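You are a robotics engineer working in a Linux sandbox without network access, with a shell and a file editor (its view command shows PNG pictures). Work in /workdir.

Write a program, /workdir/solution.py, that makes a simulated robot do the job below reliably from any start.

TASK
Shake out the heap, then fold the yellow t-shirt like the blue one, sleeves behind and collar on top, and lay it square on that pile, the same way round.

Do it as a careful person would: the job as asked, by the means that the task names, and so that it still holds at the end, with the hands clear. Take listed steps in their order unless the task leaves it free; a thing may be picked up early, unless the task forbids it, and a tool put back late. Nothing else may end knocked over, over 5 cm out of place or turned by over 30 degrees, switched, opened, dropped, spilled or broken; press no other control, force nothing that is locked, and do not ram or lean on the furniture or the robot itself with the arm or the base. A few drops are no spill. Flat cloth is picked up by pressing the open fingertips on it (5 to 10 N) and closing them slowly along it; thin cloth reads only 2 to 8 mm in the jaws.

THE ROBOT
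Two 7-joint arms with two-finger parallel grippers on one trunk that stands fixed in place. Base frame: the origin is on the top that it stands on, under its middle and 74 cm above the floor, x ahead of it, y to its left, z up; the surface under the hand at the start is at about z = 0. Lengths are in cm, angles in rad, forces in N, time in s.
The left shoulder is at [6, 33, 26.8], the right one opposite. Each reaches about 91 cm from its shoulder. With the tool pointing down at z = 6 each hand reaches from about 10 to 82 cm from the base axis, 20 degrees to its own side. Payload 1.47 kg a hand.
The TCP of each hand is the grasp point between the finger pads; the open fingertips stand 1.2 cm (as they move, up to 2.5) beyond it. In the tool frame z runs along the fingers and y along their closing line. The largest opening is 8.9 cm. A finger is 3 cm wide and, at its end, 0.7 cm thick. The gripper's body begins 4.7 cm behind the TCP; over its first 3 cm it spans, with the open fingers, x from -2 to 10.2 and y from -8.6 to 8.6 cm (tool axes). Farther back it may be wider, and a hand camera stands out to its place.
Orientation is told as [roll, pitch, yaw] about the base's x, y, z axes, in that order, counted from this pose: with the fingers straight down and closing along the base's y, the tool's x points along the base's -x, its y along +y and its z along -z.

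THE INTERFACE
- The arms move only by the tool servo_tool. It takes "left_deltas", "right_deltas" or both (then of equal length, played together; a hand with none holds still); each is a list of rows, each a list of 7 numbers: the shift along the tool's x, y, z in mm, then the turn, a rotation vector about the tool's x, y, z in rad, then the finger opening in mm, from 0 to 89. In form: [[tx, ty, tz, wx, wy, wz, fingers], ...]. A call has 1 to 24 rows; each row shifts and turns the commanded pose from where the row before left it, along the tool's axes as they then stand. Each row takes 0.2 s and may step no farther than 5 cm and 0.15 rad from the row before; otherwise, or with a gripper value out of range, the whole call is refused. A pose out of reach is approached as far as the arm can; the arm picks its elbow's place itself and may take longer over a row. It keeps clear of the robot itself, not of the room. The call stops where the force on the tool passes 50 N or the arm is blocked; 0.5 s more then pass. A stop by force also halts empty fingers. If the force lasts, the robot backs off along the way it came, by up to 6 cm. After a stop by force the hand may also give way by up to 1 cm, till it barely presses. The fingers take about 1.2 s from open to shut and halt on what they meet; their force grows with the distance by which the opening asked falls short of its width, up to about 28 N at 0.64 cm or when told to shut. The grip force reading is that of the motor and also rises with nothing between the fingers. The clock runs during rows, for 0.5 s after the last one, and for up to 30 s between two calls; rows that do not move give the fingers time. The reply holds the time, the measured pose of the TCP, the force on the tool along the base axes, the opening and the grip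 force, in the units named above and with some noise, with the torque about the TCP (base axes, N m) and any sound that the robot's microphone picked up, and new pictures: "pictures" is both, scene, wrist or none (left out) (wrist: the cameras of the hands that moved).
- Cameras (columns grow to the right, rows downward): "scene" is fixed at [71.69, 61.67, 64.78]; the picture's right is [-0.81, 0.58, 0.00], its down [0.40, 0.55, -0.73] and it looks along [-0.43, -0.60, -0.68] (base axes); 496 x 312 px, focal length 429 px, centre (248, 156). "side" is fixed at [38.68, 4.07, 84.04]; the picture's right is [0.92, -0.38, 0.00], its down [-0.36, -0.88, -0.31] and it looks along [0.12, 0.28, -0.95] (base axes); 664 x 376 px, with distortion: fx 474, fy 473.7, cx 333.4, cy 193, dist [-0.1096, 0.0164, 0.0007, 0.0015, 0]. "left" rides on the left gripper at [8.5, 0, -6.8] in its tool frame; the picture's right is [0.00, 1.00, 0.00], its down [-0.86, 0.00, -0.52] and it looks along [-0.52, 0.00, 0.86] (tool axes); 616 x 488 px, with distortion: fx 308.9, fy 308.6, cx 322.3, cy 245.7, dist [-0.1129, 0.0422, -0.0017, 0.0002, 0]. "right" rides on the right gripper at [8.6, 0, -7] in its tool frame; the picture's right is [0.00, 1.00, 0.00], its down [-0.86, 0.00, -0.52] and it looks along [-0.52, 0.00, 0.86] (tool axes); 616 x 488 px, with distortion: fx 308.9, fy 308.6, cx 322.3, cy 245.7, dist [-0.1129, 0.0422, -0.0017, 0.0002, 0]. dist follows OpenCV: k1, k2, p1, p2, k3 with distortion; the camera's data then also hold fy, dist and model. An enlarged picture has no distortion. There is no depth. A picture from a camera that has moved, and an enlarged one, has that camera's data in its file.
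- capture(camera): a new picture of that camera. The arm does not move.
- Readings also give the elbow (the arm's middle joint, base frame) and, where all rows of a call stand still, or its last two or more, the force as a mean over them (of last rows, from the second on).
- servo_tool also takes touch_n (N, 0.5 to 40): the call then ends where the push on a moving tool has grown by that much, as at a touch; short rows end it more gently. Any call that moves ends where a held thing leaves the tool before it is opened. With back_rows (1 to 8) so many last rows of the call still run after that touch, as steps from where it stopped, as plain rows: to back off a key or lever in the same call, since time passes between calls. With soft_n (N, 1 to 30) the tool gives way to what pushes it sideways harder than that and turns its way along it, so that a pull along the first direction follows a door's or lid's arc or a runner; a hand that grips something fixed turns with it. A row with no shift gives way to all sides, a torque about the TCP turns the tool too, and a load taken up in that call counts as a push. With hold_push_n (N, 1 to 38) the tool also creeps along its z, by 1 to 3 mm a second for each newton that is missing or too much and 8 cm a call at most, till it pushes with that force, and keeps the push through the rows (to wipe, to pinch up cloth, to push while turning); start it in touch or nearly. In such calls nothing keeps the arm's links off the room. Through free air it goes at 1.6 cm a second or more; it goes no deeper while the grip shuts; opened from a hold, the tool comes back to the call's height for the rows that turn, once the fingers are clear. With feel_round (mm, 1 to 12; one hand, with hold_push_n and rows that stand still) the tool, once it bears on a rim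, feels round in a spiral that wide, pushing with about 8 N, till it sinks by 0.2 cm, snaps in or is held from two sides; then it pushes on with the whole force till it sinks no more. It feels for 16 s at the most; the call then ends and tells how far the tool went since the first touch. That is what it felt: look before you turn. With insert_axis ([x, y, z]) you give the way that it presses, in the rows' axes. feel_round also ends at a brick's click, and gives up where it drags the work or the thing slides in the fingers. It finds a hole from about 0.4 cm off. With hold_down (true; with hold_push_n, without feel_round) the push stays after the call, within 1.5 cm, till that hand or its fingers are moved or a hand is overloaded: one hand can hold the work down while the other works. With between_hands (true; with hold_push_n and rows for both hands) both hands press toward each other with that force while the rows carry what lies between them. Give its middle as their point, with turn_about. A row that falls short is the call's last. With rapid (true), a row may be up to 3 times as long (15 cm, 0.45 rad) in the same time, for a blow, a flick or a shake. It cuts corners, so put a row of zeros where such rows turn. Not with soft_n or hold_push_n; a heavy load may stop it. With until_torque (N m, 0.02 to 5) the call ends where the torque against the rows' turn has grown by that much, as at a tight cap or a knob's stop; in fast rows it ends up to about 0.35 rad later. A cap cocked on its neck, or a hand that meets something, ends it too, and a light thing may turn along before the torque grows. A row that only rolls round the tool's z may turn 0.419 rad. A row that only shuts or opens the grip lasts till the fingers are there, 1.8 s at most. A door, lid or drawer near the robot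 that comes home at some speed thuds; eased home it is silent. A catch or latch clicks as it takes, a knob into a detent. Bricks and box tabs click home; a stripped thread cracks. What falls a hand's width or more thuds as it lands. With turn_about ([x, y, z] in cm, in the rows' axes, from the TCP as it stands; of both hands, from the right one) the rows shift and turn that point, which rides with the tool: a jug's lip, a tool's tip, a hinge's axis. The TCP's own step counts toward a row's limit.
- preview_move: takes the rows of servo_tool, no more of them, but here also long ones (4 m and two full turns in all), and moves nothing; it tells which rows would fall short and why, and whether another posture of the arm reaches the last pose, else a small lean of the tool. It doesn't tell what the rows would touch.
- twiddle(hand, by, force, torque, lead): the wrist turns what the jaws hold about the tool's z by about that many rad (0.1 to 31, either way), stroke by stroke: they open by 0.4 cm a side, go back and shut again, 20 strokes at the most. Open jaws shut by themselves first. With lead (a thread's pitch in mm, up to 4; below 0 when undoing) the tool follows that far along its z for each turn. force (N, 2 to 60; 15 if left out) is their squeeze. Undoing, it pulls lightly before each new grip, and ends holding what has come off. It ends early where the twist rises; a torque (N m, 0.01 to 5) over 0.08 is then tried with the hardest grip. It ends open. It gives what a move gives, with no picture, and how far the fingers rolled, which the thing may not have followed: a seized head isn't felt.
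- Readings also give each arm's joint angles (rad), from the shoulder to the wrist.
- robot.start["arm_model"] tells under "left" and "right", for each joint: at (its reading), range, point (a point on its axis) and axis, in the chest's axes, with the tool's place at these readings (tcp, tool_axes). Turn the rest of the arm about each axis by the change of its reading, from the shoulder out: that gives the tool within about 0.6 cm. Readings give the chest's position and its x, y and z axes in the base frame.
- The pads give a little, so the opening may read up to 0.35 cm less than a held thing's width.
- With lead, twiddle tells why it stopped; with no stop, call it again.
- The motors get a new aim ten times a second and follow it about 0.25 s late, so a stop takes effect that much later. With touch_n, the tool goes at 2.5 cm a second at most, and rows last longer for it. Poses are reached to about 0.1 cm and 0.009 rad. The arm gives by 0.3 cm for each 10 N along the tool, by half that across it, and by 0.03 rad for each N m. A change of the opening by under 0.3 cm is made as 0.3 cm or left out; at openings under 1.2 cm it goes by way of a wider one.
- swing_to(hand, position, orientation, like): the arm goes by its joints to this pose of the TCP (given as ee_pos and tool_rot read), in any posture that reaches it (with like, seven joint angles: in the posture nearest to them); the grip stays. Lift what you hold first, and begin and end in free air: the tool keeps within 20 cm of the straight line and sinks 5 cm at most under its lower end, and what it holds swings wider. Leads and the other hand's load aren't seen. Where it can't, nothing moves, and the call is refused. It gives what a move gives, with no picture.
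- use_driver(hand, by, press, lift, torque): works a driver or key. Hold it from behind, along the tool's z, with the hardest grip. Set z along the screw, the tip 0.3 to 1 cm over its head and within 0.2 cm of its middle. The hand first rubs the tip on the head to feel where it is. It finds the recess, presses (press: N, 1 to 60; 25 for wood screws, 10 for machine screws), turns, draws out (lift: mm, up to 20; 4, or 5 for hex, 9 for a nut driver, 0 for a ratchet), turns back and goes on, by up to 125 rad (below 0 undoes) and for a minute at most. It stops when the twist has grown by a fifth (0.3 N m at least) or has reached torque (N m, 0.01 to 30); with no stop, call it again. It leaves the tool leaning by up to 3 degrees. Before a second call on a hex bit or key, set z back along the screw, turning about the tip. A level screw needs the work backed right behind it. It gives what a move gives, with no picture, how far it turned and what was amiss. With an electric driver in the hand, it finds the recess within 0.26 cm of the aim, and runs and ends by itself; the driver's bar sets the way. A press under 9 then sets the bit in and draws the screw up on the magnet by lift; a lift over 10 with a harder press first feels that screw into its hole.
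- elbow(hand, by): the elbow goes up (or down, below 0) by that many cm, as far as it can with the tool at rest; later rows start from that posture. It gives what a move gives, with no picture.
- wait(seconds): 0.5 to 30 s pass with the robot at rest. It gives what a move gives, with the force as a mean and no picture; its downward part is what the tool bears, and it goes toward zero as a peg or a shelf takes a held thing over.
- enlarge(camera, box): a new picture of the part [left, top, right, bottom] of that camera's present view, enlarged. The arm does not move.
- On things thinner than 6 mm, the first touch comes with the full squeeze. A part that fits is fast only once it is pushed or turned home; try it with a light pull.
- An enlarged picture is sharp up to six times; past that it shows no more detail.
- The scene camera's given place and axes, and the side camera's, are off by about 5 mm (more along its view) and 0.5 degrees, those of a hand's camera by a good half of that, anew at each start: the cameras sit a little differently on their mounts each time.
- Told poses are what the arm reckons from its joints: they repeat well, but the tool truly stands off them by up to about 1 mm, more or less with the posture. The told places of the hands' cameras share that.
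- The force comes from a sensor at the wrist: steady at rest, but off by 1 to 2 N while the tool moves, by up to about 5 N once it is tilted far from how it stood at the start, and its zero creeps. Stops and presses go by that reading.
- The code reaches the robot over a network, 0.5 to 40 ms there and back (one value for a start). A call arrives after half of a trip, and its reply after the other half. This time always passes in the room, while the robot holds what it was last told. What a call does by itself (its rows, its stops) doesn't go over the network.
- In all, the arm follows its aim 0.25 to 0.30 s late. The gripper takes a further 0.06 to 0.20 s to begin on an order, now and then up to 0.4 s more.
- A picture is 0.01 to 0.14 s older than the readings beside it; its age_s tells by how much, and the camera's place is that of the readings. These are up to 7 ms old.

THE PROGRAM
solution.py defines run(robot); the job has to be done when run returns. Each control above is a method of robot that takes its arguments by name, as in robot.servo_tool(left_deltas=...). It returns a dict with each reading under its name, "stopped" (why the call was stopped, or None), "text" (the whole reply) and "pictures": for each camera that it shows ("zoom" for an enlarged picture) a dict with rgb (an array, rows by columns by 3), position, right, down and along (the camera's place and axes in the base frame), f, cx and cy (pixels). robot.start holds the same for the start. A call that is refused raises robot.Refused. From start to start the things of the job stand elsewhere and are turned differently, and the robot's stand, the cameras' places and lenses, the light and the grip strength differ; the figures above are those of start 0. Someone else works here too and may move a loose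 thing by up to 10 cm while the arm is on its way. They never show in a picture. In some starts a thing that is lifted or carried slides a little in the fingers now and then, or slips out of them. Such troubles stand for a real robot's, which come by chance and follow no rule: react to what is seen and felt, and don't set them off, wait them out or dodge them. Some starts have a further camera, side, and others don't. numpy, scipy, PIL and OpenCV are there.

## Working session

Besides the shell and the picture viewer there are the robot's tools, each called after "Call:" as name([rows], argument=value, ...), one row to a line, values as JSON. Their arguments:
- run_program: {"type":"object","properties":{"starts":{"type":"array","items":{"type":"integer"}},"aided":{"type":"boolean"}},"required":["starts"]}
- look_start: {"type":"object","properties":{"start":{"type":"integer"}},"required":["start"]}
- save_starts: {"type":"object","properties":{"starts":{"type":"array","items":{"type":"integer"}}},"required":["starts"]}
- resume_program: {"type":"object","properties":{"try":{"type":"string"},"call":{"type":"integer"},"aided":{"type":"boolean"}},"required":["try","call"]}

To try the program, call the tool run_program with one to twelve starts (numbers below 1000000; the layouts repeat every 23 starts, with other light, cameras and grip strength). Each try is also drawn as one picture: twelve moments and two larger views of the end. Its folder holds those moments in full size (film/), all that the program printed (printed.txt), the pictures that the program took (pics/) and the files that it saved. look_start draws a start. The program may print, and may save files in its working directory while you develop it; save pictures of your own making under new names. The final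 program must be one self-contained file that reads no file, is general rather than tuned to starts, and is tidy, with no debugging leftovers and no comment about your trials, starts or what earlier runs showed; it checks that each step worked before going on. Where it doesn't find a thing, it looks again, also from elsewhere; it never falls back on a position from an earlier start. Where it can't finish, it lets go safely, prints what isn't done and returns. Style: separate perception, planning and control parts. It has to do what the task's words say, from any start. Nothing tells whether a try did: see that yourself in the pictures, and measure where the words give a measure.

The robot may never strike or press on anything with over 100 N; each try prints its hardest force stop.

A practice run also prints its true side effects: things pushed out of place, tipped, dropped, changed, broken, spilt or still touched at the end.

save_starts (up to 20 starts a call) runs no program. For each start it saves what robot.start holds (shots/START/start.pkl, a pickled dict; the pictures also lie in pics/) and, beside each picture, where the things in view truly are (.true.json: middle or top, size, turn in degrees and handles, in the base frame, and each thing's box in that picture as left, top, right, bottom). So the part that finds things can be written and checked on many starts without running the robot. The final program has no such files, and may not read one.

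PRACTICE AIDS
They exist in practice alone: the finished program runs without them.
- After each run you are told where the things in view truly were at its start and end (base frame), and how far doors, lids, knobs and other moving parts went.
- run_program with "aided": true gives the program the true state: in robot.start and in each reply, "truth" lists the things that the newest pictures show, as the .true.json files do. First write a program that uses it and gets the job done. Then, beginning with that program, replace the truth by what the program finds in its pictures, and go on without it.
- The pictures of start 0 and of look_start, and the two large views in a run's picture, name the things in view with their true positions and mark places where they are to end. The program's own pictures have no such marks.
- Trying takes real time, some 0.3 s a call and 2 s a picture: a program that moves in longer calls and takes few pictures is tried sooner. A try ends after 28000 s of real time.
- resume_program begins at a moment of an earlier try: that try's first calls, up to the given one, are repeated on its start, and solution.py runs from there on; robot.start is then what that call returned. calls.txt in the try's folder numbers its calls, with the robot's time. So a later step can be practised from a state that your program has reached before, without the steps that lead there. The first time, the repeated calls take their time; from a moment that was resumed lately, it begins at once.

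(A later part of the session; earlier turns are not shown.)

View /workdir/view/a.png

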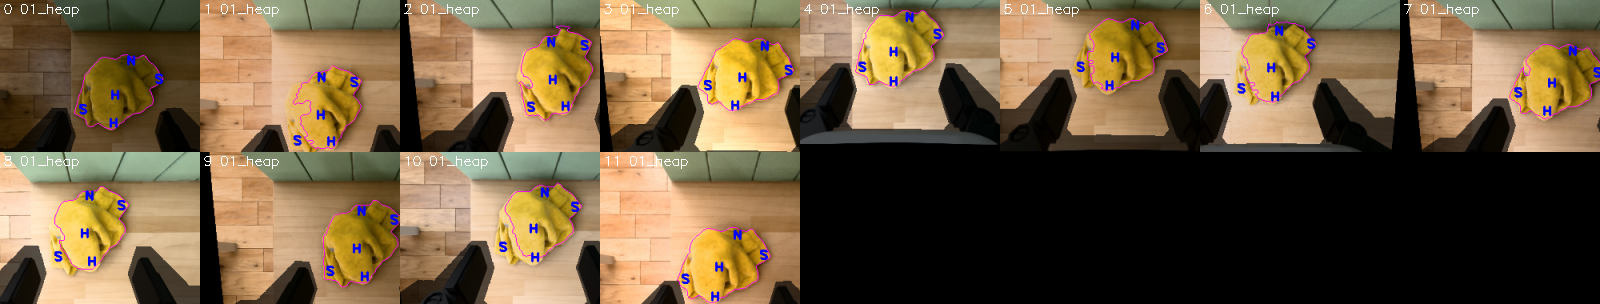

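```bash
cd /workdir && ls && cat src/00_head.py src/10_perception.py
```

```text
__pycache__
dev
mk.sh
pics
runs
shots
solution.py
src
start0
view
"""Shake out a crumpled t-shirt, fold it like the one on the pile and lay it on that pile.

Lengths are in cm and angles in rad, in the robot's base frame; finger openings are in mm.
"""
import math
from dataclasses import dataclass

import cv2
import numpy as np
from scipy import ndimage, optimize
from scipy.spatial.transform import Rotation

HANDS = ("left", "right")
UP = np.array([0.0, 0.0, 1.0])


class Trouble(Exception):
    """A step did not work."""


# ----------------------------------------------------------------------------- geometry

def unit(v):
    v = np.asarray(v, float)
    return v / max(np.linalg.norm(v), 1e-9)


def wrap(angle):
    return (angle + math.pi) % (2 * math.pi) - math.pi


def heading(v):
    return math.atan2(v[1], v[0])


def towards(angle):
    return np.array([math.cos(angle), math.sin(angle)])


def left_of(v):
    return np.array([-v[1], v[0]])


def at(xy, z):
    return np.array([xy[0], xy[1], z], float)


def turn(axis, angle):
    return cv2.Rodrigues(unit(axis) * float(angle))[0]


def turn_between(a, b):
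    """Rotation vector of the shortest turn from one direction to another."""
    normal = np.cross(a, b)
    return unit(normal) * math.atan2(np.linalg.norm(normal), np.dot(a, b))


def tool_axes(fingers, camera_side):
    """Axes of a tool whose fingers point one way and whose camera stands out to a side."""
    z = unit(fingers)
    x = unit(camera_side - z * np.dot(camera_side, z))
    return np.column_stack([x, np.cross(z, x), z])


def other(hand):
    return "right" if hand == "left" else "left"


def side_of(hand):
    return 1.0 if hand == "left" else -1.0


# ----------------------------------------------------------------------------- perception

CELL = 0.2
MAP_X, MAP_Y = (4.0, 80.0), (-76.0, 60.0)


def project(picture, points):
    """Pixels at which the points show; far outside the picture for those out of its view."""
    offset = np.asarray(points, float) - picture["position"]
    depth = offset @ np.asarray(picture["along"])
    x = offset @ np.asarray(picture["right"]) / np.maximum(depth, 1e-3)
    y = offset @ np.asarray(picture["down"]) / np.maximum(depth, 1e-3)
    r2 = np.minimum(x * x + y * y, 4.0)
    k1, k2, p1, p2, k3 = picture["dist"] if picture.get("dist") is not None else np.zeros(5)
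    gain = 1 + r2 * (k1 + r2 * (k2 + r2 * k3))
    u = picture["cx"] + picture["f"] * (x * gain + 2 * p1 * x * y + p2 * (r2 + 2 * x * x))
    v = picture["cy"] + picture.get("fy", picture["f"]) * (y * gain + p1 * (r2 + 2 * y * y) + 2 * p2 * x * y)
    return np.where((depth > 0.5)[..., None], np.clip(np.stack([u, v], -1), -3e3, 3e3), -3e3)


def fingertip_reach(opening):
    """How far the fingertips stand beyond the TCP at an opening."""
    return math.sqrt(5.5 ** 2 - (opening / 20 - 0.85) ** 2) - 3.0


def hidden_by_gripper(picture, pose):
    """Mask of the pixels that a gripper in this pose covers."""
    half, tip = pose.grip / 20, fingertip_reach(pose.grip)
    parts = [[(x, s * y, z) for x in (-1.8, 1.8) for y, z in outline] for s in (-1, 1) for outline in (
        ((half - 0.2, tip + 0.2), (half + 1.0, tip + 0.2), (half - 0.2, tip - 4.2), (half + 1.9, tip - 4.2)),
        ((half - 0.2, tip - 3.6), (half + 2.8, tip - 3.6), (0.0, -6.0), (half + 4.2, -5.5)))]
    parts.append([(x, y, z) for x in (-2.6, 2.9) for y in (-6, 6) for z in (-4.5, -6.5)])
    mask = np.zeros(picture["rgb"].shape[:2], np.uint8)
    for part in parts:
        pixels = project(picture, pose.p + np.array(part) @ pose.axes.T)
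        pixels = pixels[pixels[:, 0] > -3e3]
        if len(pixels) > 2:
            cv2.fillConvexPoly(mask, cv2.convexHull(pixels.astype(np.int32)), 1)
    return mask > 0


def to_cells(xy):
    xy = np.asarray(xy, float)
    return np.stack([MAP_Y[1] - xy[..., 1], MAP_X[1] - xy[..., 0]], -1) / CELL


def to_table(cells):
    cells = np.asarray(cells, float) * CELL
    return np.stack([MAP_X[1] - cells[..., 1], MAP_Y[1] - cells[..., 0]], -1)


MAP_SHAPE = (round((MAP_X[1] - MAP_X[0]) / CELL), round((MAP_Y[1] - MAP_Y[0]) / CELL))
MAP_POINTS = to_table(np.stack(np.meshgrid(np.arange(MAP_SHAPE[1]), np.arange(MAP_SHAPE[0])), -1))


def disc(radius):
    size = 2 * round(radius / CELL) + 1
    return cv2.getStructuringElement(cv2.MORPH_ELLIPSE, (size, size))


def grown(mask, by):
    grow = cv2.dilate if by > 0 else cv2.erode
    return grow(mask.astype(np.uint8), disc(abs(by))) > 0


def largest_part(mask):
    count, labels, stats, _ = cv2.connectedComponentsWithStats(mask.astype(np.uint8))
    return labels == 1 + np.argmax(stats[1:, cv2.CC_STAT_AREA]) if count > 1 else np.zeros_like(mask, bool)


def area_of(mask):
    return np.count_nonzero(mask) * CELL ** 2


class TopView:
    """A picture redrawn as a map of a level plane."""

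    def __init__(self, picture, height, gripper=None):
        self.picture, self.gripper = picture, gripper
        points = np.dstack([MAP_POINTS, np.full(MAP_SHAPE, height)])
        pixels = project(picture, points).astype(np.float32)
        free = np.ones(picture["rgb"].shape[:2], bool) if gripper is None else ~hidden_by_gripper(picture, gripper)
        self.rgb = cv2.remap(picture["rgb"].astype(np.float32), pixels, None, cv2.INTER_LINEAR)
        self.seen = cv2.remap(free.astype(np.float32), pixels, None, cv2.INTER_LINEAR) > 0.99
        self.colour = cv2.GaussianBlur(self.rgb, (0, 0), 0.8) + 6

    def yellowness(self):
        r, g, b = np.moveaxis(self.colour, -1, 0)
        return np.where(self.seen & (r > g * 0.95), (g - b - 1.1 * np.abs(r - g)) / (r + g + b + 250), 0)

    def blueness(self):
        r, g, b = np.moveaxis(self.colour, -1, 0)
        return np.where(self.seen & (b > g * 1.05) & (b > 45), (b - r) / (b + r), 0)

    def patch(self, score, floor):
        """The largest patch that stands out in a colour score, bounded half way to what lies round it."""
        core = largest_part(grown(score > floor, -0.6))
        if area_of(core) < 8:
            return None
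        level = floor
        for _ in range(3):
            ring = grown(core, 3.0) & ~grown(core, 1.6) & self.seen
            around = np.median(score[ring]) if ring.any() else 0.0
            level = (np.median(score[core]) + around) / 2
            core = largest_part(grown(score > level, -0.6))
            if not core.any():
                return None
        return (score > level) & grown(core, 1.6)


class Shape:
    """The outline of a piece of cloth on the map."""

    def __init__(self, mask, view):
        self.view = view
        self.mask = ndimage.binary_fill_holes(largest_part(mask))
        contour = max(cv2.findContours(self.mask.astype(np.uint8), cv2.RETR_EXTERNAL, cv2.CHAIN_APPROX_NONE)[0], key=len)
        self.outline = ndimage.gaussian_filter1d(to_table(contour[:, 0]), 1.0, axis=0, mode="wrap")
        self.points = MAP_POINTS[self.mask]
        self.centre = self.points.mean(axis=0)
        self.area = area_of(self.mask)

    def near(self, xy, radius):
        return self.points[np.linalg.norm(self.points - xy, axis=1) < radius]

    def inward(self, xy, radius=4.0):
        """The way into the cloth from a point of its outline."""
        return unit(self.near(xy, radius).mean(axis=0) - xy)

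    def sharpness(self, radius=3.5):
        """For each point of the outline, the angle that the cloth fills round it."""
        kernel = disc(radius).astype(np.float32)
        filled = cv2.filter2D(self.mask.astype(np.float32), -1, kernel / kernel.sum())
        cells = to_cells(self.outline)
        return 2 * math.pi * ndimage.map_coordinates(filled, [cells[:, 1], cells[:, 0]], order=1)


def find_shirt(view):
    yellow = view.patch(view.yellowness(), 0.065)
    if yellow is None:
        return None
    printed = (view.blueness() > 0.1) & grown(yellow, 3.0)
    return Shape(cv2.morphologyEx((yellow | printed).astype(np.uint8), cv2.MORPH_CLOSE, disc(0.4)) > 0, view)
```

```bash
cd /workdir && cat src/40_control.py dev/dbg.py dev/skills.py dev/e5.py mk.sh
```

```text
# ----------------------------------------------------------------------------- control

FINGERS_DOWN = np.diag([-1.0, 1.0, -1.0])
OPEN, SHUT = 89.0, 0.0
ROWS_PER_CALL, ROW_TURN = 24, 0.135


@dataclass
class Pose:
    """Place, axes and finger opening of a tool; None keeps what was before."""
    p: np.ndarray = None
    axes: np.ndarray = None
    grip: float = None

    def after(self, before):
        return Pose(before.p if self.p is None else np.asarray(self.p, float),
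                    before.axes if self.axes is None else self.axes,
                    before.grip if self.grip is None else self.grip)


class Arm:
    """Kinematics of one arm."""

    def __init__(self, model, chest):
        self.readings = np.array(model["at"])
        self.limits = np.array(model["range"])
        self.points = np.array(model["point"]) + chest
        self.joint_axes = np.array([unit(a) for a in model["axis"]])
        self.tcp = np.array(model["tcp"]) + chest
        self.tool = np.array(model["tool_axes"]).T
        self.shoulder = self.points[0]

    def forward(self, angles):
        axes, shift, points, joint_axes = np.eye(3), np.zeros(3), [], []
        for point, axis, change in zip(self.points, self.joint_axes, angles - self.readings):
            points.append(axes @ point + shift)
            joint_axes.append(axes @ axis)
            step = turn(axis, change)
            shift = shift + axes @ (point - step @ point)
            axes = axes @ step
        return axes @ self.tcp + shift, axes @ self.tool, np.array(points), np.array(joint_axes)

    def posture(self, p, axes):
        """Joint angles for a pose with the elbow up, and the distance by which they miss it."""
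        sense = self.joint_axes[0][2]
        angles = np.array([sense * heading(p - self.shoulder), -0.2, 0, 1.9, 0, 1.2, sense * self.spin(p, axes)])
        for _ in range(40):
            tcp, tool, points, joint_axes = self.forward(angles)
            error = np.r_[(p - tcp) / 30, Rotation.from_matrix(axes @ tool.T).as_rotvec()]
            if np.linalg.norm(error) < 1e-3:
                break
            jacobian = np.vstack([np.cross(joint_axes, tcp - points).T / 30, joint_axes.T])
            inverse = jacobian.T @ np.linalg.inv(jacobian @ jacobian.T + 1e-3 * np.eye(6))
            step = inverse @ error - (np.eye(7) - inverse @ jacobian)[:, 2] * 0.3 * angles[2]
            angles = np.clip(angles + step * min(1, 0.4 / np.abs(step).max()), *self.limits.T)
        return angles, 30 * np.linalg.norm(error)

    def spin(self, p, axes):
        """How far the wrist is turned from the middle of its range."""
        outward = at(unit((p - self.shoulder)[:2]), 1.0)
        neutral = tool_axes(axes[:, 2], outward)
        return math.atan2(axes[:, 0] @ neutral[:, 1], axes[:, 0] @ neutral[:, 0])

    def sweep(self, start, end):
        """The turn between two poses as a tilt and a roll that stays within the wrist's range."""
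        tilt = turn_between(start.axes[:, 2], end.axes[:, 2])
        tilted = cv2.Rodrigues(tilt)[0] @ start.axes
        roll = math.atan2(end.axes[:, 0] @ tilted[:, 1], end.axes[:, 0] @ tilted[:, 0])
        spins = [self.spin(start.p + (end.p - start.p) * k, self.axes_at(start, tilt, roll, k))
                 for k in np.linspace(0, 1, 7)]
        return tilt, roll + spins[-1] - np.unwrap(spins)[-1]

    @staticmethod
    def axes_at(start, tilt, roll, share):
        return cv2.Rodrigues(tilt * share)[0] @ start.axes @ turn(UP, roll * share)


class Hands:
    """Moves both tools along poses in the base frame and keeps the newest readings."""

    def __init__(self, robot):
        self.robot = robot
        self.reading = robot.start
        chest = np.array(robot.start["chest position"])
        self.arm = {h: Arm(robot.start["arm_model"][h], chest) for h in HANDS}
        self.grip = {h: OPEN for h in HANDS}

    def call(self, control, **arguments):
        reply = getattr(self.robot, control)(**arguments)
        if "left_ee_pos" in reply:
            self.reading = reply
        return reply

    def pose(self, hand):
        angles = self.reading[hand + "_tool_rot"]
        axes = Rotation.from_euler("xyz", angles).as_matrix() @ FINGERS_DOWN
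        return Pose(np.array(self.reading[hand + "_ee_pos"], float), axes, self.grip[hand])

    def width(self, hand):
        return self.reading[hand + "_width"]

    def force(self, hand):
        return np.array(self.reading[hand + "_contact_force"], float)

    def picture(self, camera):
        return self.call("capture", camera=camera)["pictures"][camera]

    def wait(self, seconds):
        self.call("wait", seconds=seconds)

    def play(self, paths, **options):
        """Runs one row for each pose of the paths; returns why it was stopped, if it was."""
        count = len(next(iter(paths.values())))
        for first in range(0, count, ROWS_PER_CALL):
            parts = {h: path[first:first + ROWS_PER_CALL] for h, path in paths.items()}
            rows = {h + "_deltas": self.rows(h, part) for h, part in parts.items()}
            stopped = self.call("servo_tool", **rows, **options)["stopped"]
            self.grip.update({h: part[-1].grip for h, part in parts.items()})
            if stopped:
                return stopped
        return None

    def rows(self, hand, path):
        before, rows = self.pose(hand), []
        for pose in path:
            shift = before.axes.T @ (pose.p - before.p) * 10
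            rotation = Rotation.from_matrix(before.axes.T @ pose.axes).as_rotvec()
            rows.append([float(v) for v in (*shift, *rotation, pose.grip)])
            before = pose
        return rows

    def paths(self, legs, step):
        """Poses along straight legs; each leg maps hands to goals and may name its own step."""
        hands = [h for h in HANDS if any(h in leg for leg in legs)]
        now = {h: self.pose(h) for h in hands}
        paths = {h: [] for h in hands}
        for leg in legs:
            goals = {h: leg.get(h, Pose()).after(now[h]) for h in hands}
            sweeps = {h: self.arm[h].sweep(now[h], goals[h]) for h in hands}
            count = max(max(np.linalg.norm(goals[h].p - now[h].p) / leg.get("step", step),
                            math.hypot(np.linalg.norm(sweeps[h][0]), sweeps[h][1]) / ROW_TURN) for h in hands)
            count = max(1, math.ceil(count))
            for h in hands:
                paths[h] += [Pose(now[h].p + (goals[h].p - now[h].p) * k / count,
                                  Arm.axes_at(now[h], *sweeps[h], k / count), goals[h].grip)
                             for k in range(1, count + 1)]
            now = goals
        return paths

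    def move(self, *legs, step=4.2, **options):
        return self.play(self.paths(legs, step), **options)

    def swing(self, hand, pose):
        """Goes to a pose by the joints, into the posture with the elbow up."""
        angles, _ = self.arm[hand].posture(pose.p, pose.axes)
        rpy = Rotation.from_matrix(pose.axes @ FINGERS_DOWN).as_euler("xyz")
        return self.call("swing_to", hand=hand, position=[float(v) for v in pose.p],
                         orientation=[float(v) for v in rpy], like=[float(v) for v in angles])["stopped"]


CAMERA_ON_TOOL = np.array([8.55, 0.0, -6.9])
CAMERA_TILT = 0.543


def viewing_pose(eye, target, top=(1.0, 0.0, 0.0)):
    """Tool pose that puts the hand's camera at the eye, aimed at the target."""
    aimed = tool_axes(np.subtract(target, eye), np.asarray(top, float))
    axes = aimed @ turn((0, 1, 0), CAMERA_TILT)
    return Pose(np.asarray(eye, float) - axes @ CAMERA_ON_TOOL, axes, OPEN)


# ---- development only
import time as _time, pickle as _pickle, os as _os, traceback as _tb
_T0 = _time.time()
_LOG = open("log.txt", "a", buffering=1)
def log(*a):
    print(*[np.round(x, 2).tolist() if isinstance(x, (np.ndarray, float)) else x for x in a], file=_LOG)
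_call = Hands.call
Hands.n = 0
Hands.truth = None
def _logged(s, control, **a):
    try:
        rep = _call(s, control, **a)
    except Exception as e:
        log("REFUSED", control, e); raise
    s.n += 1
    if rep.get("truth"):
        for t in rep["truth"]:
            if t["name"].startswith("yellow"): s.truth = t
    l = s.reading
    f = lambda v, n=1: ",".join("%.*f" % (n, x) for x in v)
    if control in ("capture", "enlarge"):
        t = s.truth
        log("#%d pic %s" % (s.n, a.get("camera")), *([t["own_corners"], t["neck"], t["lies_open"]] if t else []))
    else:
        opts = {k: v for k, v in a.items() if not k.endswith("deltas") and k not in ("like", "orientation", "position")}
        n = len(a.get("left_deltas") or a.get("right_deltas") or [])
        hs = [h for h in HANDS if h + "_deltas" in a or a.get("hand") == h or control == "wait"]
        log("#%d %s %d %s t=%.1f w=%.0f" % (s.n, control[:5], n, opts or "", l["t"], _time.time() - _T0), " | ".join("%s p %s F %s w %.2f g %.0f q %s" % (h[0], f(l[h + "_ee_pos"]), f(l[h + "_contact_force"]), l[h + "_width"], l[h + "_grasp_force"], f(l[h + "_joint angles"])) for h in hs), ("STOP " + rep["stopped"][:110]) if rep.get("stopped") else "")
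        for line in rep["text"].splitlines():
            if not line.startswith(("t:", "left", "right", "chest", "stopped")): log("     !", line[:200])
    return rep
Hands.call = _logged
START = int(_os.getcwd().split("start")[-1].split("_")[0]) if "start" in _os.getcwd() else -1
_views = [0]
def dump(tag, view, shape=None, marks=(), lines=(), truth=None):
    im = np.clip(view.rgb, 0, 255).astype(np.uint8)[..., ::-1].copy()
    im[~view.seen] //= 3
    if shape is not None:
        cv2.polylines(im, [to_cells(shape.outline).round().astype(np.int32)], True, (255, 0, 255), 1)
    for l in lines: cv2.polylines(im, [to_cells(np.array(l)[:, :2]).round().astype(np.int32)], True, (255, 255, 0), 1)
    for m in marks: cv2.circle(im, tuple(int(v) for v in to_cells(np.array(m[:2]))), 5, (0, 0, 255), 2)
    if truth:
        for k, m in zip("HHSSN", truth["own_corners"] + [truth["neck"]]):
            cv2.putText(im, k, tuple(int(v) for v in to_cells(np.array(m[:2])) + (-5, 5)), 0, 0.5, (255, 0, 0), 2)
    _views[0] += 1
    cv2.imwrite("v%02d_%s.png" % (_views[0], tag), im)
    _pickle.dump((dict(view.picture), view.gripper and (view.gripper.p, view.gripper.axes, view.gripper.grip), truth), open("v%02d_%s.pkl" % (_views[0], tag), "wb"))

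def upright(angle, lean=(0.0, 0.0)):
    return tool_axes(at(lean, -1.0), at(towards(angle), 0.0))

def best_side(H, hand, angle, places):
    """camera heading: angle or the opposite; places: (xy, turn)"""
    def cost(a):
        return max(abs(H.arm[hand].spin(at(xy, 5), upright(a + t))) for xy, t in places)
    return min((angle, angle + math.pi), key=cost)

def park(hand, yc=0):
    return Pose(at((30, side_of(hand) * 40), 30), upright(0, (0.1, 0)), OPEN)

def look(H, hand, eye, target, tag, height=0.5, also=None, first=()):
    H.move(*first, {hand: viewing_pose(eye, target), **(also or {})})
    pic = H.picture(hand)
    view = TopView(pic, height, H.pose(hand))
    shape = find_shirt(view)
    dump(tag, view, shape, truth=H.truth)
    return shape

def pinch(H, spots, w=40, force=7, variant=0, thick=0.3):
    z = fingertip_reach(w) + thick
    H.move({h: Pose(at(p, 11), R, w) for h, (p, R) in spots.items()}, {**{h: Pose(at(p, z + 1.2), R, w) for h, (p, R) in spots.items()}, "step": 3}, {**{h: Pose(at(p, z + 0.1), R, w) for h, (p, R) in spots.items()}, "step": 0.6})
    gs = {0: [w, w, 0, 0], 1: [w, w, w * 0.7, w * 0.4, 0, 0], 2: [w, w, w * .8, w * .6, w * .4, 0], 3: [w, w, w, 0]}[variant]
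    H.play({h: [Pose(H.pose(h).p, H.pose(h).axes, g) for g in gs] for h in spots}, hold_push_n=force)

def shake(H, hands, offsets):
    H.play({h: [Pose(H.pose(h).p + o, H.pose(h).axes, SHUT) for o in np.array(offsets, float)] for h in hands}, rapid=True)

def stretch(H, most=10):
    a, b = H.pose("left"), H.pose("right")
    d = unit(a.p - b.p)
    H.move({"left": Pose(a.p + d * most / 2), "right": Pose(b.p - d * most / 2)}, step=0.5, touch_n=2.5)
    return np.linalg.norm(H.pose("left").p - H.pose("right").p)

def release(H, hands, w=45):
    H.play({h: [Pose(H.pose(h).p, H.pose(h).axes, w)] for h in hands})

def turned(axes, a): return turn(UP, a) @ axes

def spread(H, yc, hang, x_end, out=True):
    """both hands hold; lift, stretch, shake and lay down by dragging"""
    a, b = H.pose("left"), H.pose("right")
    span = np.linalg.norm((a.p - b.p)[:2]); rot = wrap(math.pi / 2 - heading(a.p - b.p))
    ax = {h: turned(H.pose(h).axes, rot) for h in HANDS}
    both = lambda x, z: {h: Pose(at((x, yc + side_of(h) * span / 2), z), ax[h]) for h in HANDS}
    mid = (a.p + b.p) / 2
    span -= 1.5
    H.move({h: Pose(at(H.pose(h).p * 0.97 + mid * 0.03, 14)) for h in HANDS}, both(32, hang + 5))
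    span = stretch(H, 12) - 0.5
    log("span", span)
    H.move(both(30, hang + 5))
    shake(H, HANDS, [(5, 0, 3), (5, 0, 3), (-5, 0, -2), (-5, 0, -2)] * 2 + [(0, 0, 0)] * 2)
    if out:
        H.move(both(17, hang + 3), both(17, hang + 1), both(17 + hang * 0.3, hang * 0.55), both(x_end - 4, 6), both(x_end, 3.0))
    else:
        H.move(both(42, 40), both(42, hang + 1), both(x_end + 4, 6), both(x_end, 3.0))
    release(H, HANDS)
    return span

def pick_pair(H, p, q, dp, dq, variant):
    """p, q: places; dp, dq: ridge headings"""
    if p[1] < q[1]: p, q, dp, dq = q, p, dq, dp
    rot = wrap(math.pi / 2 - heading(p - q))
    spots = {}
    for h, xy, d in (("left", p, dp), ("right", q, dq)):
        spots[h] = (xy, upright(best_side(H, h, d, [(xy, 0), ((20, side_of(h) * 12), rot), ((55, side_of(h) * 12), rot)])))
    pinch(H, spots, variant=variant)

def overview(H, yc, tag):
    return look(H, "left", (38, yc, 54), (33, yc, 0), tag, also={"right": park("right")}, first=[{h: Pose(at(H.pose(h).p, 12)) for h in HANDS if H.pose(h).p[2] < 10}, {"left": Pose(at((38, yc + 16), 24)), "right": Pose(at((36, -30), 24))}])
def run(robot):
    H = Hands(robot)
    V = START % 4
    H.move({"right": Pose(at((36, -22), 30))})
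    H.swing("right", viewing_pose((34, -42, 40), (29, -42, 0)))
    pic = H.picture("right"); v = TopView(pic, 4, H.pose("right")); pile = Shape(v.patch(v.blueness(), 0.2), v)
    yc = pile.centre[1] + 46; log("pile", pile.centre)
    H.swing("left", viewing_pose((42, 24, 42), (52, 25, 0)))
    pic = H.picture("left"); v = TopView(pic, 2, H.pose("left")); s = find_shirt(v)
    s = look(H, "left", (s.centre[0] - 3, s.centre[1], 32), at(s.centre, 0), "heap", height=1.0)
    far = np.linalg.norm(s.outline - s.centre, axis=1)
    i = np.argmax(far - 2.0 * s.sharpness() - 2 * np.maximum(0, s.outline[:, 0] - s.centre[0] - 5) - 2 * np.maximum(0, s.outline[:, 1] - s.centre[1] - 4)); tip = s.outline[i]; d = s.inward(tip)
    log("tip", tip, d)
    hand = "left"
    a = heading(d); a = min((a, a + math.pi), key=lambda a: abs(H.arm[hand].spin(at(tip, 3), upright(a))) + (3 if tip[0] + 11 * math.cos(a) > 68 else 0))
    pinch(H, {hand: (tip + 2.0 * d, upright(a))}, variant=V)
    for k in range(3):
        sg, oth = side_of(hand), other(hand)
        RH = tool_axes((0.5, -sg * 0.7, -0.5), UP)
        p = H.pose(hand).p
        H.move({hand: Pose(at((min(p[0], 55) - 3, p[1]), 20)), oth: park(oth)}, {hand: Pose(at((38, yc + sg * 5), 36), tool_axes((0.25, -sg * 0.35, -0.9), at(towards(-sg * 1.0), 1)))}, {hand: Pose(at((36, yc - sg * 12), 56), RH)})
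        shake(H, [hand], [(0, 0, 6), (0, 0, 6), (0, 0, -4), (0, 0, -4)] * 2 + [(0, 0, 0)] * 2)
        H.move({hand: Pose(at((38, yc - sg * 20), 48))}, {hand: Pose(at((40, yc + sg * 6), 20), upright(-sg * 1.2, (0, -sg * 0.3)))}, {hand: Pose(at((40, yc + sg * 27), 5), upright(-sg * math.pi / 2))})
        s = look(H, oth, (40, yc - sg * 10, 38), (38, yc - sg * 8, 0), "tail")
        held = H.pose(hand).p[:2]
        i = np.argmax(np.linalg.norm(s.outline - held, axis=1)); tip = s.outline[i]; d = s.inward(tip)
        length = np.linalg.norm(tip - held); log("tail", tip, d, length)
        pinch(H, {oth: (tip + 2.0 * d, upright(best_side(H, oth, heading(d), [(tip, 0)])))}, variant=V)
        if k >= 1 and length > 41 or k == 2: break
        release(H, [hand]); H.move({hand: Pose(at(held, 14))})
        hand = oth
    spread(H, yc, 32, 54)
    s = overview(H, yc, "lay1")
    oc = np.array(H.truth["own_corners"])[:, :2]
    if (START // 4) % 2 == 0:
        d = [s.inward(p) for p in oc[2:]]
        pick_pair(H, oc[2] + 2 * d[0], oc[3] + 2 * d[1], heading(d[0]), heading(d[1]), V)
        spread(H, yc, 32, 54)
        s = overview(H, yc, "lay2")
        oc = np.array(H.truth["own_corners"])[:, :2]
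    d = [s.inward(p) for p in oc[:2]]
    pick_pair(H, oc[0] + 2 * d[0], oc[1] + 2 * d[1], heading(d[0]), heading(d[1]), V)
    spread(H, yc, 39, 58)
    s = overview(H, yc, "lay3")
cd /workdir; cat src/*.py dev/dbg.py $@ > solution.py; python3 -m py_compile solution.py; date
```

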